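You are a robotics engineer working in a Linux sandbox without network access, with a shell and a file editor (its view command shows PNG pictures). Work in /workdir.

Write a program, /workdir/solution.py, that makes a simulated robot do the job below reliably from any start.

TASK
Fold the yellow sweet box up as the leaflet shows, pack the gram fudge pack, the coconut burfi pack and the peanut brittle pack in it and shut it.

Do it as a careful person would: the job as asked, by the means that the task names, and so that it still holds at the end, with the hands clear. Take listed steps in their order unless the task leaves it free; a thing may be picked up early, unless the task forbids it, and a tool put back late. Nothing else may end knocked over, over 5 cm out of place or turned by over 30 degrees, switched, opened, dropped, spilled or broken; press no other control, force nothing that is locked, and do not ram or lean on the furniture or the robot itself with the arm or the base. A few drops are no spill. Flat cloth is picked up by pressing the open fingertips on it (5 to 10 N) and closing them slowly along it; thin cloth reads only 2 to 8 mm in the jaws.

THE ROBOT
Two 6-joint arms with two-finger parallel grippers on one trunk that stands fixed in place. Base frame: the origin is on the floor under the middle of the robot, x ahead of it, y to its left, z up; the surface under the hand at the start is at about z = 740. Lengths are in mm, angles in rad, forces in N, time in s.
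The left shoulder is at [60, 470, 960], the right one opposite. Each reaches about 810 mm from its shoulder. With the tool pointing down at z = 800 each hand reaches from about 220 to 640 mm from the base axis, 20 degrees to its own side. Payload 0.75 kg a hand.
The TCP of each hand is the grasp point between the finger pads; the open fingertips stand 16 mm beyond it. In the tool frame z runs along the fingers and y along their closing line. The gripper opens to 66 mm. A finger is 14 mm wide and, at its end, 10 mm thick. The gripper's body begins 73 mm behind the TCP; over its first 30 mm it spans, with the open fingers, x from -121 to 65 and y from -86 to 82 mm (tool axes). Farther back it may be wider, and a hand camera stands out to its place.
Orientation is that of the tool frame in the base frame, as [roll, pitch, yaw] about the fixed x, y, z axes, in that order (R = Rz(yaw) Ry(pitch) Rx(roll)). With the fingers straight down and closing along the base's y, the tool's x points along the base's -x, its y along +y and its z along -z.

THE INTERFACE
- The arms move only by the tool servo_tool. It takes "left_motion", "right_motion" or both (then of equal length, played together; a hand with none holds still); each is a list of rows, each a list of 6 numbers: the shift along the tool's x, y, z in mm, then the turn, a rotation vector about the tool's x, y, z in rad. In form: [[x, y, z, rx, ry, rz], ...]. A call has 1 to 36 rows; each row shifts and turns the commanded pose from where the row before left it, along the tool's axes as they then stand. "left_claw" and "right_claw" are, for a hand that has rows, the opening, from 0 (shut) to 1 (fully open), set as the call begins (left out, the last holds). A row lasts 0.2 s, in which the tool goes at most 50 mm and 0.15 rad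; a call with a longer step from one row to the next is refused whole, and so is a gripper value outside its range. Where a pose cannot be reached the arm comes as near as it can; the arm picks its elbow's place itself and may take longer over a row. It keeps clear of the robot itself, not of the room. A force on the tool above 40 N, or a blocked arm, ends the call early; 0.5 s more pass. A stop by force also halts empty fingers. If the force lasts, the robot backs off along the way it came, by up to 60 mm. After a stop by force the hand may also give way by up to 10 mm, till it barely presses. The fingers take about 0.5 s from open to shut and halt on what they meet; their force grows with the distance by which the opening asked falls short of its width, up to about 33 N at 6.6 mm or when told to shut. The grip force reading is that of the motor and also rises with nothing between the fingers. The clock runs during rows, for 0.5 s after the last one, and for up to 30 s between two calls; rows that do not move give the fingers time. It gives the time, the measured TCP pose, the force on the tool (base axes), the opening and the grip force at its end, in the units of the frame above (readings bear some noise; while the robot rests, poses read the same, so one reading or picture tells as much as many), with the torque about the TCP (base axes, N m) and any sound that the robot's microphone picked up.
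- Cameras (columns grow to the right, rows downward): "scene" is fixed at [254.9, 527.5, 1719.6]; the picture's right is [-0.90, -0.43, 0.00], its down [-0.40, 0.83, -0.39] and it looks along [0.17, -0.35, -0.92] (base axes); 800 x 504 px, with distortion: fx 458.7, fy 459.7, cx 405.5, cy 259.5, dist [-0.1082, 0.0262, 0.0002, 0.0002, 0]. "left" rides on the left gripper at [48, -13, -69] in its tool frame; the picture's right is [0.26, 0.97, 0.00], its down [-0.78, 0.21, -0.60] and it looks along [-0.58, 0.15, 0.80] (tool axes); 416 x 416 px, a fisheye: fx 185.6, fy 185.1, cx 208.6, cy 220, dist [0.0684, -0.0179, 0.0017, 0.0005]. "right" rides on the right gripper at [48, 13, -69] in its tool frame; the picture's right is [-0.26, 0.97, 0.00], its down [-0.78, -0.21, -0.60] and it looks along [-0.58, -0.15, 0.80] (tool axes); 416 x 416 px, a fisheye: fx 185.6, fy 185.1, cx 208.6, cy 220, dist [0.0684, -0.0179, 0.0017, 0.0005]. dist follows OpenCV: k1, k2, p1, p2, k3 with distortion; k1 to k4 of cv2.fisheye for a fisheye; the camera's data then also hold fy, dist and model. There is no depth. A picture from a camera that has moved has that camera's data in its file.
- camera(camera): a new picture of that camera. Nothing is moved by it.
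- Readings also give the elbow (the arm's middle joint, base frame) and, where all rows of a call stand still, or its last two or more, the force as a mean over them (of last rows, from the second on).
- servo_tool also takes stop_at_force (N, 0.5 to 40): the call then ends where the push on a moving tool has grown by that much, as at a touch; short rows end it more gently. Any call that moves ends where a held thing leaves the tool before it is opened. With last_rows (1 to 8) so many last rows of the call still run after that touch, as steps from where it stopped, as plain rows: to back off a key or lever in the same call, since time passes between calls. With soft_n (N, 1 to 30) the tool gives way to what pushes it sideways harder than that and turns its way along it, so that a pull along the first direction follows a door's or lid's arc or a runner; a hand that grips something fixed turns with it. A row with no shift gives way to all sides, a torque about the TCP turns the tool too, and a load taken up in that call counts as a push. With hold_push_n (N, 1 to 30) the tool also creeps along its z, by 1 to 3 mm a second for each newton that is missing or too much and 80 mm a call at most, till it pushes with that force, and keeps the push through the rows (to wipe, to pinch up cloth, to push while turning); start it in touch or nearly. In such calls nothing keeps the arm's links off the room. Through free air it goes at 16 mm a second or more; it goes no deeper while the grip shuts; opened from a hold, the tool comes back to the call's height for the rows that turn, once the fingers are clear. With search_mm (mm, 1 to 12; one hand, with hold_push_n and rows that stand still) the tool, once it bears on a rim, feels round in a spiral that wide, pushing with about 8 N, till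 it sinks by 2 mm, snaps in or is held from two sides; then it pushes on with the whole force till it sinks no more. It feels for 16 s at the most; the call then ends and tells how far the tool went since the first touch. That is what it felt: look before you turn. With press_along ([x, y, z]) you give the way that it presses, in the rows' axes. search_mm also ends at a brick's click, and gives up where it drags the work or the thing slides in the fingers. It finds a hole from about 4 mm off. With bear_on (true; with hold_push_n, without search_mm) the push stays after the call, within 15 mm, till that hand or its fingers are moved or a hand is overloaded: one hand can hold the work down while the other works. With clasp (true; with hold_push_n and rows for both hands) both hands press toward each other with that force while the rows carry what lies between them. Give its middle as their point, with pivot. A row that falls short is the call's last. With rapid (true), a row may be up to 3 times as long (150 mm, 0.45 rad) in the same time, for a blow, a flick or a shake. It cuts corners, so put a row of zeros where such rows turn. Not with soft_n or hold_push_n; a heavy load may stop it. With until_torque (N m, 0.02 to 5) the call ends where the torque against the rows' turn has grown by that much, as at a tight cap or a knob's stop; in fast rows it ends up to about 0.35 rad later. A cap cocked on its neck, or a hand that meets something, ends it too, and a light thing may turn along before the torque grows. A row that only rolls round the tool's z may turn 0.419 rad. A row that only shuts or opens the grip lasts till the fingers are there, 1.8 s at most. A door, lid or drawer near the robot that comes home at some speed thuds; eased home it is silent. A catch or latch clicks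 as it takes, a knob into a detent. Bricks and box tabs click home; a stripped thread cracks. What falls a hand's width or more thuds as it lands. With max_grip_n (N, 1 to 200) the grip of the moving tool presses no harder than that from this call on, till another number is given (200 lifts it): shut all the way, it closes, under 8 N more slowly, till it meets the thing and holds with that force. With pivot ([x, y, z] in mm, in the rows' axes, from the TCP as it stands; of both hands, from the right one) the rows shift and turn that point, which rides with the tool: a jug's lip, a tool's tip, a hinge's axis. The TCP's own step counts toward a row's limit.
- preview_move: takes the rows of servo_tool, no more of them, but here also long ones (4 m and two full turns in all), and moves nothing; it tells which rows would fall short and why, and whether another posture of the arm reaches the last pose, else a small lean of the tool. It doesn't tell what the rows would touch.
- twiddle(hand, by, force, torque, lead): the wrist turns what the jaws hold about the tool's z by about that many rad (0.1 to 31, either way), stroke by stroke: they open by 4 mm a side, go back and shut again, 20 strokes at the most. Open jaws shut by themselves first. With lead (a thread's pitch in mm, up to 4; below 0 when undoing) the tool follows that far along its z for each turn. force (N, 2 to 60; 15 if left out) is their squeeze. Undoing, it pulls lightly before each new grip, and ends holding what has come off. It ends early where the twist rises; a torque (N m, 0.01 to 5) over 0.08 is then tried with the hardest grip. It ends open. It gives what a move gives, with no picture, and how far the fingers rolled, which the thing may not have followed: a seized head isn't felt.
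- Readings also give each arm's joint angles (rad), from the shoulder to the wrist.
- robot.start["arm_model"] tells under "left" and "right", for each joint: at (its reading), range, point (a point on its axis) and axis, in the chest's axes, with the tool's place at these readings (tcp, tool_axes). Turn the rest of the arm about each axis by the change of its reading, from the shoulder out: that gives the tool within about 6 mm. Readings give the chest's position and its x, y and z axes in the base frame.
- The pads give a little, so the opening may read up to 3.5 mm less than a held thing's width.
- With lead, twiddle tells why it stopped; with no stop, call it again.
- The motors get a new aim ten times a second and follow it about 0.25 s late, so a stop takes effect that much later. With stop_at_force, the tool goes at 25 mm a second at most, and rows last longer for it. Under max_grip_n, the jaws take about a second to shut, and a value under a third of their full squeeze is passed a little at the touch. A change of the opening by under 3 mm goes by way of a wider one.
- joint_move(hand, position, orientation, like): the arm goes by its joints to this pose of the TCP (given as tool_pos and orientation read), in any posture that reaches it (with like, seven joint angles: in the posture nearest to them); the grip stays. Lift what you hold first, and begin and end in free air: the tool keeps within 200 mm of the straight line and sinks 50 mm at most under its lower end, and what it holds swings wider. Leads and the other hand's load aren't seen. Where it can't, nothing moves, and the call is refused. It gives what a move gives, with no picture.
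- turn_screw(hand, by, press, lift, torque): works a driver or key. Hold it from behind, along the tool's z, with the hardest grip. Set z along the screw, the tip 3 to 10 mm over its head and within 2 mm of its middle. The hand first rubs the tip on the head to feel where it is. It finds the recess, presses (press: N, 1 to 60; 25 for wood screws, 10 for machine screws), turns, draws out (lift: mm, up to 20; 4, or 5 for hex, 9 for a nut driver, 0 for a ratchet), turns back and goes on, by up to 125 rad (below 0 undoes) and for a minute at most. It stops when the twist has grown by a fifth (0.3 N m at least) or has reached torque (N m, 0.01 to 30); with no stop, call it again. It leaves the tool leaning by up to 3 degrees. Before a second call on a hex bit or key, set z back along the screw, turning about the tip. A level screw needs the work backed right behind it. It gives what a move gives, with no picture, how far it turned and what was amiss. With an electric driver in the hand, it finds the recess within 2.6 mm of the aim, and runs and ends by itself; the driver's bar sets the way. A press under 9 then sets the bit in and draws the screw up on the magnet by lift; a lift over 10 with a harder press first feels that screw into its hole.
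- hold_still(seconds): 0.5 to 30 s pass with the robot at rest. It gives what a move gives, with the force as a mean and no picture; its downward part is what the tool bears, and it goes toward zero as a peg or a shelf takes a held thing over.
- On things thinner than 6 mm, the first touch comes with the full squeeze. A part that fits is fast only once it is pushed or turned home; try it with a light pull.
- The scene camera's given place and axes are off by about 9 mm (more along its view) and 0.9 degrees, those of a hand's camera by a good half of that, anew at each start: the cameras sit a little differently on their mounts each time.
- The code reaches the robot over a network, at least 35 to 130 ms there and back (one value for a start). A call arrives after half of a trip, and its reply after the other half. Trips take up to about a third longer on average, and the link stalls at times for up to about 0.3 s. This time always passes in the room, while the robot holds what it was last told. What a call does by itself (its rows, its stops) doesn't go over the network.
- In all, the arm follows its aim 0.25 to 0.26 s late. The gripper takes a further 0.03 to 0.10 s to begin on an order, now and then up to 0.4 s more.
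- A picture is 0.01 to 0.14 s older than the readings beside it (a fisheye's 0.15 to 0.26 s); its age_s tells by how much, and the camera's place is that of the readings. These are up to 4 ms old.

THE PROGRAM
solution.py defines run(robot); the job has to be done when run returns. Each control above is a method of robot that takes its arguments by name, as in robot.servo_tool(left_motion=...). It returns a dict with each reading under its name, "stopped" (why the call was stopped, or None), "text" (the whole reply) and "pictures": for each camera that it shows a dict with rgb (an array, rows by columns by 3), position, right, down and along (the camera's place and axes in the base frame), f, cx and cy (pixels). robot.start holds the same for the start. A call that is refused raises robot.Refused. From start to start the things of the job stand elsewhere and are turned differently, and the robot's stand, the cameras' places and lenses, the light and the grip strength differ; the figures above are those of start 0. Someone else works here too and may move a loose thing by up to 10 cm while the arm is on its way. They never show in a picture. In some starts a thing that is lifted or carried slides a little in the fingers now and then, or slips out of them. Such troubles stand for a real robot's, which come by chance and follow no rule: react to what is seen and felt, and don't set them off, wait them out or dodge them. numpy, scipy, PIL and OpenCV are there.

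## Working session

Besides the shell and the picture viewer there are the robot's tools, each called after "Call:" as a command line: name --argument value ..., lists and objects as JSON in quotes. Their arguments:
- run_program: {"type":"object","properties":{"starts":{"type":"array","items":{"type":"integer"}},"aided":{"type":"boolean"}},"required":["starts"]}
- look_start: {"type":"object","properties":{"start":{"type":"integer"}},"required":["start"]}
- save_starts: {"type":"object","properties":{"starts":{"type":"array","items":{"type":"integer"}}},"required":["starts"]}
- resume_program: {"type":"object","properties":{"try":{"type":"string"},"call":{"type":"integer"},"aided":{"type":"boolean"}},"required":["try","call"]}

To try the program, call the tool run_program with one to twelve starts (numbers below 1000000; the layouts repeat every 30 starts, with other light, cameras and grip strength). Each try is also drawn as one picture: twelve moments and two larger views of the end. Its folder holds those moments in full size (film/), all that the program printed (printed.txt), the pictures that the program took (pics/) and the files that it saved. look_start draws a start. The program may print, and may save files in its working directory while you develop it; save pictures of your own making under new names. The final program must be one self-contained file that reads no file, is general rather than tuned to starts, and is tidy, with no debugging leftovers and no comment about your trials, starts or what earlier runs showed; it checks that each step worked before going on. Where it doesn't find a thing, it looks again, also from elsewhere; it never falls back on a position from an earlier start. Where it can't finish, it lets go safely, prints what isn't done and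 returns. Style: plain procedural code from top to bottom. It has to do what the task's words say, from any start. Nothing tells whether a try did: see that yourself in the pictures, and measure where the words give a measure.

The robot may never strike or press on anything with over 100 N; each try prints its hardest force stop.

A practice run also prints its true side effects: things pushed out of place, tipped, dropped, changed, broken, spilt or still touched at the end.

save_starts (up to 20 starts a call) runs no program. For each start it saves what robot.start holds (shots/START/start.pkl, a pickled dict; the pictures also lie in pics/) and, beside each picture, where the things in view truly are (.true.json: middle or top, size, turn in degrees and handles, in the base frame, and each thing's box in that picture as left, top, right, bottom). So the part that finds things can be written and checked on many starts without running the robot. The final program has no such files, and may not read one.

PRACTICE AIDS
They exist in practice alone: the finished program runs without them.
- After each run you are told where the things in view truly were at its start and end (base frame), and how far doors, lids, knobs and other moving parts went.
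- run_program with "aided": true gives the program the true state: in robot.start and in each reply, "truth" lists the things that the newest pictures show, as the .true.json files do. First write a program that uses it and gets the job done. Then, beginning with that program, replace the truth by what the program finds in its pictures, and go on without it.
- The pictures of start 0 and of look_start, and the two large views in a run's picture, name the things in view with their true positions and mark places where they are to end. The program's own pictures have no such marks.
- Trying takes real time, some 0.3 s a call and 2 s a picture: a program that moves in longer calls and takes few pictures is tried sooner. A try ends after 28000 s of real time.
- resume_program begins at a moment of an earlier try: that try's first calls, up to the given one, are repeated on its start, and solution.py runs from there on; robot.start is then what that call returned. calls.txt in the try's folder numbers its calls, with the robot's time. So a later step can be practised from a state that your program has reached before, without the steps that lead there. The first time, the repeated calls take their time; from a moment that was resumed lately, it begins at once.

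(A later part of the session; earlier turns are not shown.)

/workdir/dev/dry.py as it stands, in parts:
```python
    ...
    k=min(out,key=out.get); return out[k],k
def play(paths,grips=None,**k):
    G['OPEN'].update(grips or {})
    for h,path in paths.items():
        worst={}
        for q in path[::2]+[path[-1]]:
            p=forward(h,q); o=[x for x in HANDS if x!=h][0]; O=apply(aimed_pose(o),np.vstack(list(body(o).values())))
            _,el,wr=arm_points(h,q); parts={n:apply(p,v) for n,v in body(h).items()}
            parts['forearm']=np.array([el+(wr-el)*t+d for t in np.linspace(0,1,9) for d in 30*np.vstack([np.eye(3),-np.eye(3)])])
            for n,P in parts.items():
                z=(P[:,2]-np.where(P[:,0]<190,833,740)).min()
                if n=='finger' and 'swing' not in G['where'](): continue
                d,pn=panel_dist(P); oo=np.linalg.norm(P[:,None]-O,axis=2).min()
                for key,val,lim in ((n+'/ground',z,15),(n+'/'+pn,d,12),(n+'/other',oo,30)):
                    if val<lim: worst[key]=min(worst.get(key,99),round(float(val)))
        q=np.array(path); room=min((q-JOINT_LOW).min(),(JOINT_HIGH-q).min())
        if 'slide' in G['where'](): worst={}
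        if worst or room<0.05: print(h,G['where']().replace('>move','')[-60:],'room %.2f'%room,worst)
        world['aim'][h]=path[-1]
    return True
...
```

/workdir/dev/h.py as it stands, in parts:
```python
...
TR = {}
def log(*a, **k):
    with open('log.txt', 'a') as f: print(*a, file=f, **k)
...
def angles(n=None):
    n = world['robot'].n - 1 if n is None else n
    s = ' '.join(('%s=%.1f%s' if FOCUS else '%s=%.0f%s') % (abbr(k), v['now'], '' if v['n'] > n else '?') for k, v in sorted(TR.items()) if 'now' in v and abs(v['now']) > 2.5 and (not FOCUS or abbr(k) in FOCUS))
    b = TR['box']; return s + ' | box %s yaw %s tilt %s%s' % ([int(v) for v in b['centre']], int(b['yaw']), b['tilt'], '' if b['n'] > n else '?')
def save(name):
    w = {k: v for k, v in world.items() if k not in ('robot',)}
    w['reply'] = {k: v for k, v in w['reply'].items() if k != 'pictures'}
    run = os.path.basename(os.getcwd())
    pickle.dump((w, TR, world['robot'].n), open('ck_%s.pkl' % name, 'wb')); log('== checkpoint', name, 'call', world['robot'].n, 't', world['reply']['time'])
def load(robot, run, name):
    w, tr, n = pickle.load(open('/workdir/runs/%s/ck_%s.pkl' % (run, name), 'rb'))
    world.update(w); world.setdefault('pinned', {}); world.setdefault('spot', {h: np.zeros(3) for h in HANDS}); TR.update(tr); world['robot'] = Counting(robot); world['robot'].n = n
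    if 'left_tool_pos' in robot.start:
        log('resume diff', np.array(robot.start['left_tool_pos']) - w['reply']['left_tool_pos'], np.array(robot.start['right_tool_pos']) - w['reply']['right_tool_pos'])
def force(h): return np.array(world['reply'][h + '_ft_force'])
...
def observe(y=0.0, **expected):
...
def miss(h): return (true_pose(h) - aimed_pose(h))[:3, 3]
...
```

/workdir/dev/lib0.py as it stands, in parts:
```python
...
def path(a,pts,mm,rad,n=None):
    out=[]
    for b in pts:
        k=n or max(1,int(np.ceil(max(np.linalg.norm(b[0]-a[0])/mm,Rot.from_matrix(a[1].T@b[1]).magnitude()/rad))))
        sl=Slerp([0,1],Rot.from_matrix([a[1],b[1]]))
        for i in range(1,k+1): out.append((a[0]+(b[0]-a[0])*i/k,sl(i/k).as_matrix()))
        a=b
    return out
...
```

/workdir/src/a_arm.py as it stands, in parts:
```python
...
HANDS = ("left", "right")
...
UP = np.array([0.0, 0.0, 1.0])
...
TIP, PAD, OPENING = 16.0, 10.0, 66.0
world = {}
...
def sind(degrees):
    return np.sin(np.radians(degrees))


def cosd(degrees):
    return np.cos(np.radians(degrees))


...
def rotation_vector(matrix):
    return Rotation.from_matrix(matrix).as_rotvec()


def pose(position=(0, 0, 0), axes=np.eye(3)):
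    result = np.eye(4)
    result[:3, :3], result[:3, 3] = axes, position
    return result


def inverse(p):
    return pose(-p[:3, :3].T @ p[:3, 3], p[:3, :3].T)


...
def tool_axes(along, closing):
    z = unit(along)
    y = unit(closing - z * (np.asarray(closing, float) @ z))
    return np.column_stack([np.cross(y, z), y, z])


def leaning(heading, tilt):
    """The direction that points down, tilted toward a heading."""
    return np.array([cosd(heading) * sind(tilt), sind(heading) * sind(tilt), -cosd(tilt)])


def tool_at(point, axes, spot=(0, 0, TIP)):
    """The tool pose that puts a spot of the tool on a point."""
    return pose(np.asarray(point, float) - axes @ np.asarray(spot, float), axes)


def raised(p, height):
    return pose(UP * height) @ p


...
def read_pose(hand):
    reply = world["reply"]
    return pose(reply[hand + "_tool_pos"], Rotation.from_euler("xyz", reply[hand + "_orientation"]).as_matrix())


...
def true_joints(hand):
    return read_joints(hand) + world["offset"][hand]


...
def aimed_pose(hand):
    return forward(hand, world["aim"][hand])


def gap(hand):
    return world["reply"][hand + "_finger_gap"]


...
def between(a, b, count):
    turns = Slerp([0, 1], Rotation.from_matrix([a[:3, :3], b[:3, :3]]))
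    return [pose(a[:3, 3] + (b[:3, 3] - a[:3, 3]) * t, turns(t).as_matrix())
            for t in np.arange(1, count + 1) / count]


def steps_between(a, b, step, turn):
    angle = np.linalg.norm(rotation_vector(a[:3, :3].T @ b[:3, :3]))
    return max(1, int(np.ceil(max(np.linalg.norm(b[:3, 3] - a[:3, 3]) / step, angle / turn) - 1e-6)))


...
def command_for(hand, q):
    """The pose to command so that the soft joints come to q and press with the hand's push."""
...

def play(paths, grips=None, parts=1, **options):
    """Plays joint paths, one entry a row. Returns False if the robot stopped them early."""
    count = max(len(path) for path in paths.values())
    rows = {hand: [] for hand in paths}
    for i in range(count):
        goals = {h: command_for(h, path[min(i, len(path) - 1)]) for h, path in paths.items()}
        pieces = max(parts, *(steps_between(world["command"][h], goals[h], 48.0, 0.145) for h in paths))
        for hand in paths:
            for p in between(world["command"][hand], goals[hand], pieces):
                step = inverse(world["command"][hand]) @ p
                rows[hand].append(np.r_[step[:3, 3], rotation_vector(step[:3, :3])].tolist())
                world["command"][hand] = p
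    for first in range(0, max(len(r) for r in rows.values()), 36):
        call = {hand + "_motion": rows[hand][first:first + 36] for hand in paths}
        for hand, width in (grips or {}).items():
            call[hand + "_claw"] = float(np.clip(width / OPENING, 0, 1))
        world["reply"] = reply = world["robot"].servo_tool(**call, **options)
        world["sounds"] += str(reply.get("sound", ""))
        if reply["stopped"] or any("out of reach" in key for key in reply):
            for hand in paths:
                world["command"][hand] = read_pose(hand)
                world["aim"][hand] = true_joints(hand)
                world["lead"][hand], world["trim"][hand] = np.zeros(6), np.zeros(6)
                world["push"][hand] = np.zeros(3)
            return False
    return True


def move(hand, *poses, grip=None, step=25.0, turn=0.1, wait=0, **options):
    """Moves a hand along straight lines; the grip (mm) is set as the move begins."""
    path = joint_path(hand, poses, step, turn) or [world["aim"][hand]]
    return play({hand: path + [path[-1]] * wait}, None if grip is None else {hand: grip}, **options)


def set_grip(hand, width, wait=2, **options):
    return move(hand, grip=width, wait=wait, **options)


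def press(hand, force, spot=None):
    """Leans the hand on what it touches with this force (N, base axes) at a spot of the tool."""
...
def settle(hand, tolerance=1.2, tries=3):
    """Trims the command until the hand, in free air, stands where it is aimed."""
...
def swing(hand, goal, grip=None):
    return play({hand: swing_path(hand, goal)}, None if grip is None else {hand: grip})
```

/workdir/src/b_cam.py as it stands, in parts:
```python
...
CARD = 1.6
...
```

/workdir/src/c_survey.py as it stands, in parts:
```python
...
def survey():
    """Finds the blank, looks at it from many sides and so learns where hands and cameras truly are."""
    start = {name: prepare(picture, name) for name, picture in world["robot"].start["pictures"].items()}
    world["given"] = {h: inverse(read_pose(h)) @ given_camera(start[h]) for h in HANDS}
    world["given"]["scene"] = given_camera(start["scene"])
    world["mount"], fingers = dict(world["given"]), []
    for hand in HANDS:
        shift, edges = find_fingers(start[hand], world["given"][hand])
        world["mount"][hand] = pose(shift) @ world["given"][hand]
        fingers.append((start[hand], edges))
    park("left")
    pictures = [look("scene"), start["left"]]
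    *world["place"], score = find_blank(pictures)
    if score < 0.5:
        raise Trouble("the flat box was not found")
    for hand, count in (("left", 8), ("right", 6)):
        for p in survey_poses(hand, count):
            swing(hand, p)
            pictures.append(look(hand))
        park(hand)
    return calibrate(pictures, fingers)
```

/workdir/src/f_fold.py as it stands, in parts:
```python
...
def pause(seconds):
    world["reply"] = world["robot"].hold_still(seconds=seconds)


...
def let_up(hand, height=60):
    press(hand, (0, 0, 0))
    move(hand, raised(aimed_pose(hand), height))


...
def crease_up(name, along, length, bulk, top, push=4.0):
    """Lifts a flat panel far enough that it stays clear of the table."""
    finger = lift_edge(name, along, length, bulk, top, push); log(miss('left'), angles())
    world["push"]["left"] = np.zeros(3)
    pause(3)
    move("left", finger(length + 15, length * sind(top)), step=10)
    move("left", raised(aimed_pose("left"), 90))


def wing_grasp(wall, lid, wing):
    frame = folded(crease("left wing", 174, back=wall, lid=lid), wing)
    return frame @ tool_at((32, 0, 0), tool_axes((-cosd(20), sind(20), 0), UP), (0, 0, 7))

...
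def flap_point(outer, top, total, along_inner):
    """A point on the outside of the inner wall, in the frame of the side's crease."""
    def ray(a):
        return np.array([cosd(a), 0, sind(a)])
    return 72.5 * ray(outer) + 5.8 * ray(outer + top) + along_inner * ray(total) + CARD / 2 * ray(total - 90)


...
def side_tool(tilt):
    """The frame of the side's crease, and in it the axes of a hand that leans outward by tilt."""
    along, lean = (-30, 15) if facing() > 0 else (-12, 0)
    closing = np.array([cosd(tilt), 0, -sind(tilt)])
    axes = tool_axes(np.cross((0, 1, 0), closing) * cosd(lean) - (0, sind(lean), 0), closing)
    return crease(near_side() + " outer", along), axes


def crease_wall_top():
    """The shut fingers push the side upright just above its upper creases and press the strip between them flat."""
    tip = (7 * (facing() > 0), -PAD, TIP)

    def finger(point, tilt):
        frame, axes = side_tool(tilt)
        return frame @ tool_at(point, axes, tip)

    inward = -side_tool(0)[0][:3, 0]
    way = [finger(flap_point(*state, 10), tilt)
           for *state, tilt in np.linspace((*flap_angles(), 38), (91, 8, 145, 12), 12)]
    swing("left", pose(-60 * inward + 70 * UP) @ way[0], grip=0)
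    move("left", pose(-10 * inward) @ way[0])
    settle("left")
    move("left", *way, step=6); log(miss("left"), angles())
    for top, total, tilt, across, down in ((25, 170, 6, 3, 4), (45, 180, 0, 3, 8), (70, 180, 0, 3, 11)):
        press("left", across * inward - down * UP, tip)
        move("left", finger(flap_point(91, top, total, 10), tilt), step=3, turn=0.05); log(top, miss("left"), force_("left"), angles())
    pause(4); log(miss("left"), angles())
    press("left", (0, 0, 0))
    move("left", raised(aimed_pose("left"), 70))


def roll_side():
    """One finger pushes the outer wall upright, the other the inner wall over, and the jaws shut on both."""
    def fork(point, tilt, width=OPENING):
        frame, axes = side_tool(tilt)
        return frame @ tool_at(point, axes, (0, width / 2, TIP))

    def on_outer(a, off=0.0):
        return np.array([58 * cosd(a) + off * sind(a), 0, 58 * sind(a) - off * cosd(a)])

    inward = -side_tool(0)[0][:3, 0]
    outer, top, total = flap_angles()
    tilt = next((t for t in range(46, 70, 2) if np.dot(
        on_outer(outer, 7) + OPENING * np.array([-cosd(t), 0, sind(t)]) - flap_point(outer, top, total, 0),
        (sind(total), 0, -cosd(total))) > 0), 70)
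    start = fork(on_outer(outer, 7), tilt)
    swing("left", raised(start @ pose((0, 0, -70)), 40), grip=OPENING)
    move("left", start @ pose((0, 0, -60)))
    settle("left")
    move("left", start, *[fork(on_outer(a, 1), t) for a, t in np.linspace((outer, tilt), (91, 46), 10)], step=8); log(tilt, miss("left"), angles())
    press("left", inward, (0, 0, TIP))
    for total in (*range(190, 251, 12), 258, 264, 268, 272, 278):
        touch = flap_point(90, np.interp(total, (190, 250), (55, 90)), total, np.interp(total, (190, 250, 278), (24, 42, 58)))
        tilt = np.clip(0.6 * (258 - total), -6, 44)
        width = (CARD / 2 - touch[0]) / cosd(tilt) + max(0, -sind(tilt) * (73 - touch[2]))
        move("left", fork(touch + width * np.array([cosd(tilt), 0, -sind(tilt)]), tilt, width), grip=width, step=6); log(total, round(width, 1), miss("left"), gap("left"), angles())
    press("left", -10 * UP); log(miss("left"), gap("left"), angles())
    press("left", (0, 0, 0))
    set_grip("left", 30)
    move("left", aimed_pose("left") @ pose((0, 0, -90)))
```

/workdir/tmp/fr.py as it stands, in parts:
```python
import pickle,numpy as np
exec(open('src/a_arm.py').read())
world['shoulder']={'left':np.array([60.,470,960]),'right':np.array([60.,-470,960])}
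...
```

Call:
resume_program --try "047_start0" --call 388 --aided true

```text
start 0: the program ran to its end; ended at 639 s after 11 calls; force stops 1, the hardest at 53 N; side effects: sweet box right inner is still touched; sweet box left inner is still touched; picture: runs/050_start0/film.png
truly, at the start (base frame, mm): yellow sweet box middle [347.0, 310.0, 741.0], turned -107.0 degrees; gram fudge pack middle [419.0, -28.0, 753.0], turned -109.0 degrees; yellow sweet box inside top [351.0, 309.0, 742.0], turned -107.0 degrees; coconut burfi pack middle [489.0, -54.0, 753.0], turned -114.0 degrees; peanut brittle pack middle [559.0, -81.0, 753.0], turned -110.0 degrees; yellow sweet box back wall middle [440.0, 282.0, 741.0], turned to -0.0 degrees (shut 90.0, open 0.0); yellow sweet box front wall middle [254.0, 338.0, 741.0], turned to 0.0 degrees (shut 90.0, open 0.0); yellow sweet box left outer wall middle [385.0, 438.0, 741.0], turned to -0.0 degrees (shut 90.0, open 0.0); yellow sweet box left back ear middle [474.0, 399.0, 741.0], turned to 0.0 degrees (shut 90.0, open 0.0); yellow sweet box left front ear middle [290.0, 454.0, 741.0], turned to -0.0 degrees (shut 90.0, open 0.0); yellow sweet box left wall top middle [397.0, 476.0, 741.0], turned to 0.0 degrees (shut 90.0, open 0.0); yellow sweet box right outer wall middle [309.0, 182.0, 741.0], turned to 0.0 degrees (shut 90.0, open 0.0); yellow sweet box right back ear middle [404.0, 166.0, 741.0], turned to 0.0 degrees (shut 90.0, open 0.0); yellow sweet box right front ear middle [220.0, 221.0, 741.0], turned to -0.0 degrees (shut 90.0, open 0.0); yellow sweet box left inner wall middle [408.0, 512.0, 741.0], turned to 0.0 degrees (shut 90.0, open 0.0); yellow sweet box lid middle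 [532.0, 255.0, 741.0], turned to -0.0 degrees (shut 90.0, open 0.0)
truly, at the end (base frame, mm): yellow sweet box middle [469.0, 310.0, 741.0], turned -90.0 degrees; gram fudge pack middle [419.0, -28.0, 753.0], turned -109.0 degrees; yellow sweet box inside top [473.0, 310.0, 742.0], turned -90.0 degrees; coconut burfi pack middle [489.0, -54.0, 753.0], turned -114.0 degrees; peanut brittle pack middle [559.0, -81.0, 753.0], turned -110.0 degrees; yellow sweet box right inner wall middle [468.0, 99.0, 741.0], turned to 0.0 degrees (shut 90.0, open 0.0); yellow sweet box left inner wall middle [470.0, 417.0, 811.0], turned to 79.6 degrees (shut 90.0, open 0.0); yellow sweet box left front ear middle [435.0, 399.0, 776.0], turned to 101.6 degrees (shut 90.0, open 0.0); yellow sweet box right wall top middle [468.0, 138.0, 741.0], turned to -0.1 degrees (shut 90.0, open 0.0); yellow sweet box left wall top middle [470.0, 452.0, 801.0], turned to 37.9 degrees (shut 90.0, open 0.0); yellow sweet box left back ear middle [506.0, 399.0, 778.0], turned to 99.8 degrees (shut 90.0, open 0.0); yellow sweet box right outer wall middle [468.0, 177.0, 741.0], turned to 0.0 degrees (shut 90.0, open 0.0); yellow sweet box left lid wing middle [545.0, 424.0, 874.0], turned to -8.8 degrees (shut 90.0, open 0.0); yellow sweet box front wall middle [408.0, 310.0, 777.0], turned to 90.0 degrees (shut 90.0, open 0.0); yellow sweet box right front ear middle [398.0, 190.0, 776.0], turned to -18.5 degrees (shut 90.0, open 0.0); small steel tray middle [489.0, -54.0, 744.0], turned -111.0 degrees
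truly, parts that move: yellow sweet box back wall turns from 90 (shut) to 0 (open) degrees: -0 at the start, -0 to -0 on the way, -0 at the end; yellow sweet box front wall turns from 90 (shut) to 0 (open) degrees: 0 at the start, 0 to 90.1 on the way, 90 at the end; yellow sweet box left outer wall turns from 90 (shut) to 0 (open) degrees: -0 at the start, -0 to 89.8 on the way, 89.8 at the end; yellow sweet box left back ear turns from 90 (shut) to 0 (open) degrees: 0 at the start, 0 to 99.8 on the way, 99.8 at the end; yellow sweet box left front ear turns from 90 (shut) to 0 (open) degrees: -0 at the start, -0 to 101.6 on the way, 101.6 at the end; yellow sweet box left wall top turns from 90 (shut) to 0 (open) degrees: 0 at the start, 0 to 70.8 on the way, 37.9 at the end; yellow sweet box right outer wall turns from 90 (shut) to 0 (open) degrees: 0 at the start, -0.2 to 0.2 on the way, 0 at the end; yellow sweet box right back ear turns from 90 (shut) to 0 (open) degrees: 0 at the start, -37.2 to 0 on the way, -37.2 at the end
```

```bash
cd /workdir; ./lastlog 170
```

```text
## /workdir/runs/050_start0
resume diff [-0.4  0.5 -0.1] [0.4 0.  0.1]
obs1 bw=86? fw=90 lbe=90? lfe=90? liw=108 llw=-9 low=90 lwt=71 rbe=-37 rfe=-18 | box [459, 312, 741] yaw -88 tilt 0
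  STOP 399 stopped in row 3 (left hand): the force on the tool passed its limit at 53 N (the readings move:275
```

```bash
cd /workdir; ./tr 389 400 0 220
```

```text
389 r press 6 tip [223.5 -11.6 5.8] miss [4.2 -2.2 -1.4] F [-3.8 1.8 18.7] g 65.7 bw=86? fw=90? lbe=90? lfe=90? liw=108 llw=-9 low=90 lwt=71 rbe=-37 rfe=-18 | box [459, 313, 741] yaw -88 tilt 0
390 l observe>look_round>swing 1 tip [-113.6 -58.2 169.3] miss [0.2 -2.2 -0.7] F [-2.1 -6.3 -1.5] g 65.6 bw=86? fw=90? lbe=90? lfe=90? liw=108 llw=-9 low=90 lwt=71 rbe=-37 rfe=-18 | box [459, 312, 741] yaw -88 tilt 0
393 l observe>look_round>swing 6 tip [45. -87.7 168.6] miss [-1.1 -1.7 -1.4] F [-5.5 -6.2 -1.9] g 65.6 bw=86? fw=90 lbe=90? lfe=90? liw=108? llw=-9? low=90? lwt=71 rbe=-37 rfe=-18 | box [459, 312, 741] yaw -88 tilt 0
396 l observe>look_round>stand_by>swing 6 tip [-113.7 -55.2 172.3] miss [0.1 0.6 2.3] F [2.3 10.8 -0.8] g 65.6 bw=86? fw=90? lbe=90? lfe=90? liw=108 llw=-9 low=90? lwt=71 rbe=-37 rfe=-18 | box [459, 312, 741] yaw -88 til
398 l swing 12 tip [-103.4 -30.8 113.6] miss [-0.6 -0.7 0.] F [-0.3 0.6 3.9] g 39.9 bw=86.4? fw=90.1 liw=64.1 low=89.8? lwt=45.5 | box [459, 312, 741] yaw -88 tilt 0
399 l move 3 tip [-100.6 -29.1 82.1] miss [2.9 13.4 42.3] F [0.1 2.8 -0.2] g 38.9 bw=86.4? fw=90.0 liw=80.0 low=89.8? lwt=37.5 | box [469, 310, 741] yaw -90 tilt 0
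```

```bash
cd /workdir
python3 - <<'E'
s=open('src/f_fold.py').read()
i=s.index('    for total in (*range(190, 251, 12), 258'); j=s.index('    press("left", (0, 0, 0))\n    set_grip("left", 30)')
s=s[:i]+'''    for total in range(190, 251, 12):
        touch = flap_point(90, np.interp(total, (190, 250), (55, 90)), total, np.interp(total, (190, 250), (24, 42)))
        tilt = 0.6 * (254 - total)
        width = (CARD / 2 - touch[0]) / cosd(tilt)
        move("left", fork(touch + width * np.array([cosd(tilt), 0, -sind(tilt)]), tilt, width), grip=width, step=6); log(total, round(width, 1), miss("left"), gap("left"), angles())
    frame, axes = side_tool(-6)
    for x, z, f in ((-18, 32, 0), (-14, 29, 0), (-10, 26, 0), (-7, 24, 1), (-7, 22, 2), (-7, 19, 3), (-7, 16, 4), (-7, 12, 5), (-7, 8, 6)):
        world["push"]["left"] = -f * inward
        move("left", frame @ tool_at((x, 0, z), axes, (0, -width / 2, TIP))); log(x, z, f, miss("left"), gap("left"), angles())
'''+s[j:]
s=s.replace('''    press("left", (0, 0, 0))
    set_grip("left", 30)''','''    press("left", (0, 0, 0)); log(angles())
    move("left", pose(6 * inward) @ aimed_pose("left"), grip=32); log(angles())''')
open('src/f_fold.py','w').write(s)
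s=open('src/a_arm.py').read()
old=s[s.index('            for hand in paths:\n                world["command"][hand] = read_pose(hand)'):s.index('            return False\n    return True\n\n\ndef move')]
new='''            for hand in HANDS:
                bearing = world["push"][hand] * (hand not in paths)
                world["command"][hand], world["aim"][hand] = read_pose(hand), true_joints(hand)
                world["lead"][hand], world["trim"][hand], world["push"][hand] = np.zeros(6), np.zeros(6), np.zeros(3)
                if bearing.any() and "limit" not in str(reply["stopped"]):
                    press(hand, bearing)
'''
s=s.replace(old,new)
open('src/a_arm.py','w').write(s)
s=open('dev/h.py').read()
s=s.replace("    b = TR['box']; return s + ' | box","""    if 'lwt' in FOCUS:
        o, t, i = (TR[k]['now'] for k in ('left outer wall', 'left wall top', 'left inner wall'))
        s += ' tab X %.1f Z %.2f' % (-97 - 72.5 * cosd(o) - 5.8 * cosd(o + t) - 73.7 * cosd(o + t + i), 72.5 * sind(o) + 5.8 * sind(o + t) + 73.7 * sind(o + t + i) - 0.85)
    b = TR['box']; return s + ' | box""")
open('dev/h.py','w').write(s)
E
cat > dev/e20.py <<'E'
def run(robot):
    load(robot, '046_start0', 'top'); observe()
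    FOCUS[:] = 'liw lwt low'.split()
    roll_side(); observe(left_outer=90, left_top=90, left_inner=90)
    save('side')
E
./b dev/e20.py && python3 dev/dry.py | tail -1
```

```text
dry ok
```

Call:
resume_program --try "046_start0" --call 350 --aided true

```text
start 0: the program ran to its end; ended at 625 s after 41 calls; force stops 0; side effects: none; picture: runs/051_start0/film.png
truly, at the start (base frame, mm): yellow sweet box middle [347.0, 310.0, 741.0], turned -107.0 degrees; gram fudge pack middle [419.0, -28.0, 753.0], turned -109.0 degrees; yellow sweet box inside top [351.0, 309.0, 742.0], turned -107.0 degrees; coconut burfi pack middle [489.0, -54.0, 753.0], turned -114.0 degrees; peanut brittle pack middle [559.0, -81.0, 753.0], turned -110.0 degrees; yellow sweet box back wall middle [440.0, 282.0, 741.0], turned to -0.0 degrees (shut 90.0, open 0.0); yellow sweet box front wall middle [254.0, 338.0, 741.0], turned to 0.0 degrees (shut 90.0, open 0.0); yellow sweet box left outer wall middle [385.0, 438.0, 741.0], turned to -0.0 degrees (shut 90.0, open 0.0); yellow sweet box left back ear middle [474.0, 399.0, 741.0], turned to 0.0 degrees (shut 90.0, open 0.0); yellow sweet box left front ear middle [290.0, 454.0, 741.0], turned to -0.0 degrees (shut 90.0, open 0.0); yellow sweet box left wall top middle [397.0, 476.0, 741.0], turned to 0.0 degrees (shut 90.0, open 0.0); yellow sweet box right outer wall middle [309.0, 182.0, 741.0], turned to 0.0 degrees (shut 90.0, open 0.0); yellow sweet box right back ear middle [404.0, 166.0, 741.0], turned to 0.0 degrees (shut 90.0, open 0.0); yellow sweet box right front ear middle [220.0, 221.0, 741.0], turned to -0.0 degrees (shut 90.0, open 0.0); yellow sweet box left inner wall middle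 [408.0, 512.0, 741.0], turned to 0.0 degrees (shut 90.0, open 0.0); yellow sweet box lid middle [532.0, 255.0, 741.0], turned to -0.0 degrees (shut 90.0, open 0.0)
truly, at the end (base frame, mm): yellow sweet box middle [446.0, 314.0, 741.0], turned -84.0 degrees; gram fudge pack middle [419.0, -28.0, 753.0], turned -109.0 degrees; yellow sweet box inside top [450.0, 314.0, 742.0], turned -84.0 degrees; coconut burfi pack middle [489.0, -54.0, 753.0], turned -114.0 degrees; peanut brittle pack middle [559.0, -81.0, 753.0], turned -110.0 degrees; yellow sweet box right inner wall middle [469.0, 104.0, 742.0], turned to 0.9 degrees (shut 90.0, open 0.0); yellow sweet box right wall top middle [464.0, 142.0, 741.0], turned to 0.8 degrees (shut 90.0, open 0.0); yellow sweet box right outer wall middle [460.0, 181.0, 741.0], turned to -0.0 degrees (shut 90.0, open 0.0); yellow sweet box left inner wall middle [434.0, 422.0, 819.0], turned to 53.1 degrees (shut 90.0, open 0.0); yellow sweet box right front ear middle [389.0, 186.0, 776.0], turned to -18.5 degrees (shut 90.0, open 0.0); yellow sweet box left lid wing middle [509.0, 435.0, 873.0], turned to -8.8 degrees (shut 90.0, open 0.0); yellow sweet box left wall top middle [430.0, 454.0, 801.0], turned to 50.0 degrees (shut 90.0, open 0.0); small steel tray middle [489.0, -54.0, 744.0], turned -111.0 degrees; yellow sweet box right back ear middle [538.0, 207.0, 775.0], turned to -37.2 degrees (shut 90.0, open 0.0); yellow sweet box left front ear middle [402.0, 404.0, 776.0], turned to 89.3 degrees (shut 90.0, open 0.0); yellow sweet box left outer wall middle [433.0, 433.0, 770.0], turned to 51.5 degrees (shut 90.0, open 0.0)
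truly, parts that move: yellow sweet box back wall turns from 90 (shut) to 0 (open) degrees: -0 at the start, -0 to 86.3 on the way, 85.7 at the end; yellow sweet box front wall turns from 90 (shut) to 0 (open) degrees: 0 at the start, 0 to 91.2 on the way, 90.1 at the end; yellow sweet box left outer wall turns from 90 (shut) to 0 (open) degrees: -0 at the start, -0 to 90.5 on the way, 51.5 at the end; yellow sweet box left back ear turns from 90 (shut) to 0 (open) degrees: 0 at the start, 0 to 93.1 on the way, 89 at the end; yellow sweet box left front ear turns from 90 (shut) to 0 (open) degrees: -0 at the start, -0 to 96.9 on the way, 89.3 at the end; yellow sweet box left wall top turns from 90 (shut) to 0 (open) degrees: 0 at the start, 0 to 88.8 on the way, 50 at the end; yellow sweet box right outer wall turns from 90 (shut) to 0 (open) degrees: 0 at the start, -0.1 to 4 on the way, -0 at the end; yellow sweet box right back ear turns from 90 (shut) to 0 (open) degrees: 0 at the start, -37.2 to 0 on the way, -37.2 at the end
```

```bash
cd /workdir; ./lastlog 170
```

```text
## /workdir/runs/051_start0
resume diff [0.1 0.6 0. ] [ 0.1 -0.1  0. ]
obs1 bw=83? fw=91 lbe=91 lfe=91 liw=37 llw=-9 low=51 lwt=35 rbe=-37 rfe=-19 | box [458, 315, 741] yaw -90 tilt 0
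70 [3.8 3.  0.4] liw=37.2 low=87.8 lwt=35.1 tab X -27.3 Z 101.55 | box [458, 315, 742] yaw -90 tilt 0
190 37.4 [4.1 0.1 0.7] 37.1 liw=51.2 low=90.5 lwt=51.8 tab X -20.1 Z 57.99 | box [458, 314, 741] yaw -90 tilt 0
202 37.2 [ 4.5 -0.1  2.6] 37.5 liw=54.9 low=90.4 lwt=56.0 tab X -23.0 Z 48.09 | box [458, 314, 741] yaw -90 tilt 0
214 35.6 [ 5.2 -0.5  4.1] 35.0 liw=63.4 low=90.4 lwt=60.5 tab X -30.5 Z 32.94 | box [458, 314, 742] yaw -90 tilt 0
226 32.6 [ 5.7 -0.2  5.6] 32.4 liw=64.9 low=90.4 lwt=68.8 tab X -38.1 Z 22.42 | box [458, 314, 741] yaw -90 tilt 0
  STOP 369 stopped in row 2 (left hand): the held thing left the tool; the commanded pose is now the  roll_side:973>move:276
  STOP 370 stopped in row 6 (left hand): the held thing left the tool; the commanded pose is now the  roll_side:973>move:276>press:291
238 28.0 [0. 0. 0.] 28.0 liw=70.5 low=88.0 lwt=74.5 tab X -49.6 Z 14.49 | box [458, 312, 741] yaw -91 tilt 0
250 21.7 [ 0.8  0.9 -0.6] 22.0 liw=76.7 low=89.1 lwt=85.6 tab X -68.9 Z 2.33 | box [455, 315, 741] yaw -91 tilt 0
-18 32 0 [ 0.3  1.4 -1.2] 23.4 liw=76.9 low=90.3 lwt=88.8 tab X -73.0 Z 0.23 | box [455, 316, 741] yaw -91 tilt 0
-14 29 0 [ 1.9 -1.7  1. ] 23.4 liw=77.6 low=90.3 lwt=88.2 tab X -73.1 Z 0.26 | box [456, 317, 741] yaw -91 tilt 0
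-10 26 0 [ 3.1 -4.   3.4] 23.4 liw=77.8 low=90.3 lwt=88.1 tab X -73.2 Z 0.24 | box [458, 319, 741] yaw -91 tilt 0
-7 24 1 [4.6 0.3 4.8] 23.6 liw=78.0 low=90.3 lwt=88.0 tab X -73.4 Z 0.22 | box [460, 326, 741] yaw -90 tilt 0
-7 22 2 [5.  3.6 5.2] 22.8 liw=80.8 low=90.3 lwt=86.0 tab X -74.4 Z 0.18 | box [462, 330, 741] yaw -89 tilt 0
-7 19 3 [5.1 6.  7.4] 23.2 liw=81.3 low=90.3 lwt=85.6 tab X -74.5 Z 0.20 | box [462, 332, 741] yaw -89 tilt 0
-7 16 4 [6.  9.3 8.1] 23.3 liw=85.2 low=90.3 lwt=82.7 tab X -75.8 Z 0.21 | box [463, 335, 741] yaw -89 tilt 0
-7 12 5 [ 6.8 12.2  8.5] 22.5 liw=93.1 low=90.3 lwt=77.5 tab X -79.3 Z 0.10 | box [464, 337, 741] yaw -89 tilt 0
-7 8 6 [ 7.2 12.8 11.4] 22.9 liw=93.5 low=90.2 lwt=77.3 tab X -79.6 Z 0.11 | box [464, 337, 741] yaw -89 tilt 0
liw=93.9 low=90.4 lwt=76.8 tab X -79.4 Z 0.12 | box [466, 332, 741] yaw -88 tilt 0
liw=92.5 low=89.3 lwt=77.8 tab X -78.9 Z 0.45 | box [467, 323, 741] yaw -88 tilt 0
obs2 liw=53.1 low=51.5 lwt=50.0 tab X -74.4 Z 93.19 | box [446, 314, 741] yaw -84 tilt 0
== checkpoint side call 391 t 625.4
```

```bash
cd /workdir
python3 - <<'E'
s=open('src/a_arm.py').read()
i=s.index('def play('); j=s.index('def move(')
s=s[:i]+'''def play(paths, grips=None, parts=1, **options):
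    """Plays joint paths, one entry a row. Returns False if they were stopped by force or by the arm's reach."""
    count = max(len(path) for path in paths.values())
    rows = {hand: [] for hand in paths}
    for i in range(count):
        goals = {h: command_for(h, path[min(i, len(path) - 1)]) for h, path in paths.items()}
        pieces = max(parts, *(steps_between(world["command"][h], goals[h], 48.0, 0.145) for h in paths))
        for hand in paths:
            for p in between(world["command"][hand], goals[hand], pieces):
                step = inverse(world["command"][hand]) @ p
                rows[hand].append(np.r_[step[:3, 3], rotation_vector(step[:3, :3])].tolist())
                world["command"][hand] = p
    for first in range(0, max(len(r) for r in rows.values()), 36):
        call = {hand + "_motion": rows[hand][first:first + 36] for hand in paths}
        for hand, width in (grips or {}).items():
            call[hand + "_claw"] = float(np.clip(width / OPENING, 0, 1))
        world["reply"] = reply = world["robot"].servo_tool(**call, **options)
        world["sounds"] += str(reply.get("sound", ""))
        if reply["stopped"] or any("out of reach" in key for key in reply):
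            world["command"] = {hand: read_pose(hand) for hand in HANDS}
            if "left the tool" in str(reply["stopped"]):
                return play({hand: rest_of(hand, paths.get(hand, [world["aim"][hand]])) for hand in HANDS}, grips, 3)
            for hand in HANDS:
                world["aim"][hand] = true_joints(hand)
                world["lead"][hand], world["trim"][hand], world["push"][hand] = np.zeros(6), np.zeros(6), np.zeros(3)
            return False
    return True


def rest_of(hand, path):
    return path[np.linalg.norm(np.array(path) - true_joints(hand), axis=1).argmin():]


'''+s[j:]
open('src/a_arm.py','w').write(s)
s=open('src/f_fold.py').read()
i=s.index('    frame, axes = side_tool(-6)'); j=s.index('    move("left", aimed_pose("left") @ pose((0, 0, -90)))')
s=s[:i]+'''    world["push"]["left"] = np.zeros(3)
    move("left", fork((CARD / 2, 0, 38), -2, 14), grip=14, step=3); log(miss("left"), gap("left"), angles())
    move("left", fork((CARD / 2, 0, 38), -2, 7), grip=0, wait=5, max_grip_n=10); log(miss("left"), gap("left"), world["reply"]["left_grasp_force"], angles())
    for f, z in ((8, 38), (14, 36), (18, 33), (20, 29), (20, 24), (20, 18)):
        press("left", -f * UP)
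        move("left", fork((CARD / 2, 0, z), -2, 7), step=3); log(f, z, miss("left"), force("left"), gap("left"), angles())
    press("left", (0, 0, 0)); log(angles())
    set_grip("left", 30, max_grip_n=200); log(angles())
'''+s[j:]
s=s.replace("np.interp(total, (190, 250), (24, 42))","np.interp(total, (190, 250), (24, 38))")
open('src/f_fold.py','w').write(s)
E
./b dev/e20.py && python3 dev/dry.py | tail -1
```

```text
dry ok
```

Call:
resume_program --try "046_start0" --call 350 --aided true

```text
start 0: the program ran to its end; ended at 636 s after 46 calls; force stops 0; side effects: sweet box right inner is still touched; picture: runs/052_start0/film.png
truly, at the start (base frame, mm): yellow sweet box middle [347.0, 310.0, 741.0], turned -107.0 degrees; gram fudge pack middle [419.0, -28.0, 753.0], turned -109.0 degrees; yellow sweet box inside top [351.0, 309.0, 742.0], turned -107.0 degrees; coconut burfi pack middle [489.0, -54.0, 753.0], turned -114.0 degrees; peanut brittle pack middle [559.0, -81.0, 753.0], turned -110.0 degrees; yellow sweet box back wall middle [440.0, 282.0, 741.0], turned to -0.0 degrees (shut 90.0, open 0.0); yellow sweet box front wall middle [254.0, 338.0, 741.0], turned to 0.0 degrees (shut 90.0, open 0.0); yellow sweet box left outer wall middle [385.0, 438.0, 741.0], turned to -0.0 degrees (shut 90.0, open 0.0); yellow sweet box left back ear middle [474.0, 399.0, 741.0], turned to 0.0 degrees (shut 90.0, open 0.0); yellow sweet box left front ear middle [290.0, 454.0, 741.0], turned to -0.0 degrees (shut 90.0, open 0.0); yellow sweet box left wall top middle [397.0, 476.0, 741.0], turned to 0.0 degrees (shut 90.0, open 0.0); yellow sweet box right outer wall middle [309.0, 182.0, 741.0], turned to 0.0 degrees (shut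 90.0, open 0.0); yellow sweet box right back ear middle [404.0, 166.0, 741.0], turned to 0.0 degrees (shut 90.0, open 0.0); yellow sweet box right front ear middle [220.0, 221.0, 741.0], turned to -0.0 degrees (shut 90.0, open 0.0); yellow sweet box left inner wall middle [408.0, 512.0, 741.0], turned to 0.0 degrees (shut 90.0, open 0.0); yellow sweet box lid middle [532.0, 255.0, 741.0], turned to -0.0 degrees (shut 90.0, open 0.0)
truly, at the end (base frame, mm): yellow sweet box middle [459.0, 315.0, 741.0], turned -91.0 degrees; gram fudge pack middle [419.0, -28.0, 753.0], turned -109.0 degrees; yellow sweet box inside top [463.0, 315.0, 743.0], turned -91.0 degrees; coconut burfi pack middle [489.0, -54.0, 753.0], turned -114.0 degrees; peanut brittle pack middle [559.0, -81.0, 753.0], turned -110.0 degrees; yellow sweet box right inner wall middle [457.0, 104.0, 741.0], turned to 0.3 degrees (shut 90.0, open 0.0); yellow sweet box right wall top middle [458.0, 142.0, 741.0], turned to -0.3 degrees (shut 90.0, open 0.0); yellow sweet box right outer wall middle [458.0, 181.0, 741.0], turned to -0.0 degrees (shut 90.0, open 0.0); yellow sweet box right front ear middle [388.0, 195.0, 776.0], turned to -18.5 degrees (shut 90.0, open 0.0); yellow sweet box left wall top middle [460.0, 409.0, 814.0], turned to 81.2 degrees (shut 90.0, open 0.0); yellow sweet box right back ear middle [538.0, 198.0, 775.0], turned to -37.1 degrees (shut 90.0, open 0.0); small steel tray middle [489.0, -54.0, 744.0], turned -111.0 degrees; yellow sweet box left lid wing middle [535.0, 428.0, 874.0], turned to -8.8 degrees (shut 90.0, open 0.0); yellow sweet box left inner wall middle [460.0, 406.0, 779.0], turned to 98.2 degrees (shut 90.0, open 0.0); yellow sweet box right lid wing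 middle [528.0, 200.0, 874.0], turned to 0.1 degrees (shut 90.0, open 0.0); yellow sweet box lid middle [529.0, 314.0, 873.0], turned to -0.9 degrees (shut 90.0, open 0.0)
truly, parts that move: yellow sweet box back wall turns from 90 (shut) to 0 (open) degrees: -0 at the start, -0 to 86.6 on the way, 86.6 at the end; yellow sweet box front wall turns from 90 (shut) to 0 (open) degrees: 0 at the start, 0 to 91.2 on the way, 89.9 at the end; yellow sweet box left outer wall turns from 90 (shut) to 0 (open) degrees: -0 at the start, -0 to 90.5 on the way, 89.7 at the end; yellow sweet box left back ear turns from 90 (shut) to 0 (open) degrees: 0 at the start, 0 to 93.4 on the way, 89.6 at the end; yellow sweet box left front ear turns from 90 (shut) to 0 (open) degrees: -0 at the start, -0 to 97.4 on the way, 89.6 at the end; yellow sweet box left wall top turns from 90 (shut) to 0 (open) degrees: 0 at the start, 0 to 85.8 on the way, 81.2 at the end; yellow sweet box right outer wall turns from 90 (shut) to 0 (open) degrees: 0 at the start, 0 to 0.5 on the way, -0 at the end; yellow sweet box right back ear turns from 90 (shut) to 0 (open) degrees: 0 at the start, -37.2 to 0 on the way, -37.1 at the end
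```

```bash
cd /workdir; ./lastlog 170
```

```text
## /workdir/runs/052_start0
resume diff [0.1 0.6 0. ] [ 0.1 -0.1  0. ]
obs1 bw=83? fw=91 lbe=91 lfe=91 liw=37 llw=-9 low=51 lwt=35 rbe=-37 rfe=-19 | box [458, 315, 741] yaw -90 tilt 0
70 [3.9 4.5 0.5] liw=37.2 low=87.0 lwt=35.1 tab X -28.8 Z 102.52 | box [458, 315, 741] yaw -90 tilt 0
190 37.4 [ 1.8 -0.   0.6] 37.4 liw=51.4 low=90.5 lwt=52.2 tab X -20.3 Z 57.21 | box [458, 315, 741] yaw -90 tilt 0
202 36.3 [2.1 0.2 1.9] 39.5 liw=55.6 low=89.2 lwt=55.1 tab X -24.0 Z 49.94 | box [458, 314, 741] yaw -90 tilt 0
214 34.2 [ 3.  -0.3  3.5] 33.3 liw=63.0 low=90.3 lwt=61.3 tab X -30.9 Z 32.56 | box [458, 314, 741] yaw -90 tilt 0
226 30.8 [ 2.6 -0.   4.7] 30.4 liw=65.4 low=90.3 lwt=69.3 tab X -39.1 Z 21.56 | box [458, 314, 741] yaw -90 tilt 0
238 26.3 [ 4.9 -0.9  4.8] 26.6 liw=69.7 low=90.3 lwt=76.4 tab X -50.2 Z 11.60 | box [458, 314, 741] yaw -90 tilt 0
250 20.4 [ 4.3 -0.4  0.5] 18.9 liw=77.7 low=90.3 lwt=85.8 tab X -70.3 Z 1.27 | box [458, 314, 741] yaw -90 tilt 0
[ 4.5 -0.3  0.8] 15.2 liw=90.9 low=90.0 lwt=79.2 tab X -78.6 Z 0.13 | box [458, 314, 742] yaw -90 tilt 0
[ 4.6 -2.1  0.8] 12.1 6.8 liw=102.5 low=89.7 lwt=72.5 tab X -85.0 Z 0.04 | box [459, 314, 741] yaw -90 tilt 0
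8 38 [ 1.7 -0.1  0. ] [ 4.  -3.1  5.5] 8.4 liw=107.2 low=90.0 lwt=73.0 tab X -91.7 Z -0.35 | box [457, 314, 741] yaw -90 tilt 0
14 36 [-1.5 -0.5 -2.2] [ 3.7 -5.9 13. ] 8.5 liw=104.0 low=90.3 lwt=76.2 tab X -91.6 Z -0.69 | box [457, 315, 741] yaw -90 tilt 0
18 33 [-4.6 -0.4 -4.9] [ 3.  -4.9 14.7] 8.7 liw=101.8 low=90.3 lwt=78.4 tab X -91.6 Z -0.91 | box [456, 315, 741] yaw -90 tilt 0
20 29 [-5.  -0.4 -5.1] [ 5.3 -5.5 17.2] 8.8 liw=100.8 low=90.3 lwt=79.4 tab X -91.6 Z -1.01 | box [456, 315, 741] yaw -90 tilt 0
20 24 [-4.6 -0.2 -3.7] [ 4.1 -4.7 18.8] 9.3 liw=99.7 low=90.3 lwt=80.6 tab X -91.7 Z -1.13 | box [456, 315, 741] yaw -90 tilt 0
20 18 [-4.  -0.2 -1.3] [ 2.5 -5.1 24. ] 9.4 liw=98.0 low=90.3 lwt=82.3 tab X -91.6 Z -1.30 | box [456, 315, 741] yaw -90 tilt 0
liw=98.4 low=90.3 lwt=81.9 tab X -91.6 Z -1.26 | box [459, 315, 742] yaw -91 tilt 0
liw=98.1 low=89.7 lwt=81.2 tab X -90.4 Z -1.12 | box [459, 315, 741] yaw -91 tilt 0
obs2 liw=98.2 low=89.7 lwt=81.2 tab X -90.5 Z -1.12 | box [459, 315, 741] yaw -91 tilt 0
== checkpoint side call 396 t 635.7
```

```bash
cd /workdir
cat > dev/e21.py <<'E'
def run(robot):
    load(robot, '052_start0', 'side'); observe()
    FOCUS[:] = 'bw fw liw lwt low'.split()
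    p = world['box'] @ tool_at((-88, -10, 76), tool_axes(leaning(90, 12), (1, 0, 0)), (7, 0, TIP))
    swing('left', raised(p, 50), grip=0); move('left', raised(p, 6)); settle('left'); move('left', p, step=3)
    for f in (4, 8, 12, 18, 24):
        press('left', -f * UP, (7, 0, TIP)); pause(1); log(f, miss('left'), force('left'), angles())
    pause(6); log(angles())
    let_up('left'); observe()
    save('pressed')
E
./b dev/e21.py && python3 dev/dry.py
```

```text
left swing:325 room 0.07 {'d405/tuck': 9}
left look_round:749>swing:325 room 0.18 {'d405/tuck': 11}
dry ok
```

Call:
resume_program --try "052_start0" --call 396 --aided true

```text
start 0: the program ran to its end; ended at 698 s after 37 calls; force stops 0; side effects: sweet box right inner is still touched; picture: runs/053_start0/film.png
truly, at the start (base frame, mm): yellow sweet box middle [347.0, 310.0, 741.0], turned -107.0 degrees; gram fudge pack middle [419.0, -28.0, 753.0], turned -109.0 degrees; yellow sweet box inside top [351.0, 309.0, 742.0], turned -107.0 degrees; coconut burfi pack middle [489.0, -54.0, 753.0], turned -114.0 degrees; peanut brittle pack middle [559.0, -81.0, 753.0], turned -110.0 degrees; yellow sweet box back wall middle [440.0, 282.0, 741.0], turned to -0.0 degrees (shut 90.0, open 0.0); yellow sweet box front wall middle [254.0, 338.0, 741.0], turned to 0.0 degrees (shut 90.0, open 0.0); yellow sweet box left outer wall middle [385.0, 438.0, 741.0], turned to -0.0 degrees (shut 90.0, open 0.0); yellow sweet box left back ear middle [474.0, 399.0, 741.0], turned to 0.0 degrees (shut 90.0, open 0.0); yellow sweet box left front ear middle [290.0, 454.0, 741.0], turned to -0.0 degrees (shut 90.0, open 0.0); yellow sweet box left wall top middle [397.0, 476.0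, 741.0], turned to 0.0 degrees (shut 90.0, open 0.0); yellow sweet box right outer wall middle [309.0, 182.0, 741.0], turned to 0.0 degrees (shut 90.0, open 0.0); yellow sweet box right back ear middle [404.0, 166.0, 741.0], turned to 0.0 degrees (shut 90.0, open 0.0); yellow sweet box right front ear middle [220.0, 221.0, 741.0], turned to -0.0 degrees (shut 90.0, open 0.0); yellow sweet box left inner wall middle [408.0, 512.0, 741.0], turned to 0.0 degrees (shut 90.0, open 0.0); yellow sweet box lid middle [532.0, 255.0, 741.0], turned to -0.0 degrees (shut 90.0, open 0.0)
truly, at the end (base frame, mm): yellow sweet box middle [457.0, 315.0, 741.0], turned -90.0 degrees; gram fudge pack middle [419.0, -28.0, 753.0], turned -109.0 degrees; yellow sweet box inside top [461.0, 315.0, 743.0], turned -90.0 degrees; coconut burfi pack middle [489.0, -54.0, 753.0], turned -114.0 degrees; peanut brittle pack middle [559.0, -81.0, 753.0], turned -110.0 degrees; yellow sweet box right inner wall middle [457.0, 104.0, 741.0], turned to 0.4 degrees (shut 90.0, open 0.0); yellow sweet box right wall top middle [457.0, 143.0, 741.0], turned to -0.2 degrees (shut 90.0, open 0.0); yellow sweet box right outer wall middle [457.0, 182.0, 741.0], turned to -0.3 degrees (shut 90.0, open 0.0); yellow sweet box left wall top middle [457.0, 410.0, 814.0], turned to 94.6 degrees (shut 90.0, open 0.0); yellow sweet box right front ear middle [387.0, 195.0, 776.0], turned to -18.5 degrees (shut 90.0, open 0.0); yellow sweet box left lid wing middle [531.0, 430.0, 874.0], turned to -8.9 degrees (shut 90.0, open 0.0); yellow sweet box right back ear middle [537.0, 199.0, 775.0], turned to -37.1 degrees (shut 90.0, open 0.0); small steel tray middle [489.0, -54.0, 744.0], turned -111.0 degrees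; yellow sweet box left inner wall middle [457.0, 407.0, 778.0], turned to 84.8 degrees (shut 90.0, open 0.0); yellow sweet box lid middle [527.0, 316.0, 874.0], turned to -0.9 degrees (shut 90.0, open 0.0); yellow sweet box tuck flap middle [534.0, 316.0, 966.0], turned to 0.0 degrees (shut 90.0, open 0.0)
truly, parts that move: yellow sweet box back wall turns from 90 (shut) to 0 (open) degrees: -0 at the start, -0 to 86.7 on the way, 86.6 at the end; yellow sweet box front wall turns from 90 (shut) to 0 (open) degrees: 0 at the start, 0 to 91.2 on the way, 89.7 at the end; yellow sweet box left outer wall turns from 90 (shut) to 0 (open) degrees: -0 at the start, -0 to 90.5 on the way, 89.7 at the end; yellow sweet box left back ear turns from 90 (shut) to 0 (open) degrees: 0 at the start, 0 to 93.4 on the way, 89.5 at the end; yellow sweet box left front ear turns from 90 (shut) to 0 (open) degrees: -0 at the start, -0 to 97.4 on the way, 89.6 at the end; yellow sweet box left wall top turns from 90 (shut) to 0 (open) degrees: 0 at the start, 0 to 95.7 on the way, 94.6 at the end; yellow sweet box right outer wall turns from 90 (shut) to 0 (open) degrees: 0 at the start, -1 to 0.5 on the way, -0.3 at the end; yellow sweet box right back ear turns from 90 (shut) to 0 (open) degrees: 0 at the start, -37.2 to 0 on the way, -37.1 at the end
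```

```bash
cd /workdir; ./lastlog 190
```

```text
## /workdir/runs/053_start0
resume diff [-0.5  0.3 -0.3] [-0.1  0.1  0. ]
obs1 bw=87? fw=90 lbe=90 lfe=90 liw=98 llw=-9 low=90 lwt=82 rbe=-37 rfe=-18 | box [460, 315, 741] yaw -91 tilt 0
4 [2.7 0.9 2. ] [ 7.8 -1.8 12.3] bw=86.6 fw=89.7 liw=96.8 low=89.7? lwt=82.6 tab X -90.5 Z -1.26 | box [460, 315, 741] yaw -91 tilt 0
8 [2.5 1.2 1.5] [ 7.6 -2.1 13.8] bw=86.6 fw=89.7 liw=94.7 low=89.7? lwt=85.5 tab X -91.5 Z -1.57 | box [459, 315, 741] yaw -91 tilt 0
12 [2.2 1.5 1.4] [ 9.8 -0.9 15. ] bw=86.6 fw=89.7 liw=93.0 low=89.7? lwt=86.4 tab X -90.4 Z -1.65 | box [459, 315, 741] yaw -91 tilt 0
18 [1.1 1.6 1. ] [12.3 -2.3 17.4] bw=86.6 fw=89.7 liw=89.0 low=89.7? lwt=91.3 tab X -91.6 Z -2.15 | box [459, 315, 742] yaw -90 tilt 0
24 [-1.1  1.8  0.2] [17.8 -2.  25. ] bw=86.6 fw=89.7 liw=84.7 low=89.7? lwt=95.6 tab X -91.6 Z -2.59 | box [457, 315, 742] yaw -90 tilt 0
bw=86.6 fw=89.7 liw=84.7 low=89.7? lwt=95.7 tab X -91.7 Z -2.60 | box [456, 315, 742] yaw -90 tilt 0
obs2 bw=86.6? fw=89.7 liw=84.8 low=89.7 lwt=94.6 tab X -90.4 Z -2.48 | box [457, 315, 741] yaw -90 tilt 0
== checkpoint pressed call 433 t 697.7
```

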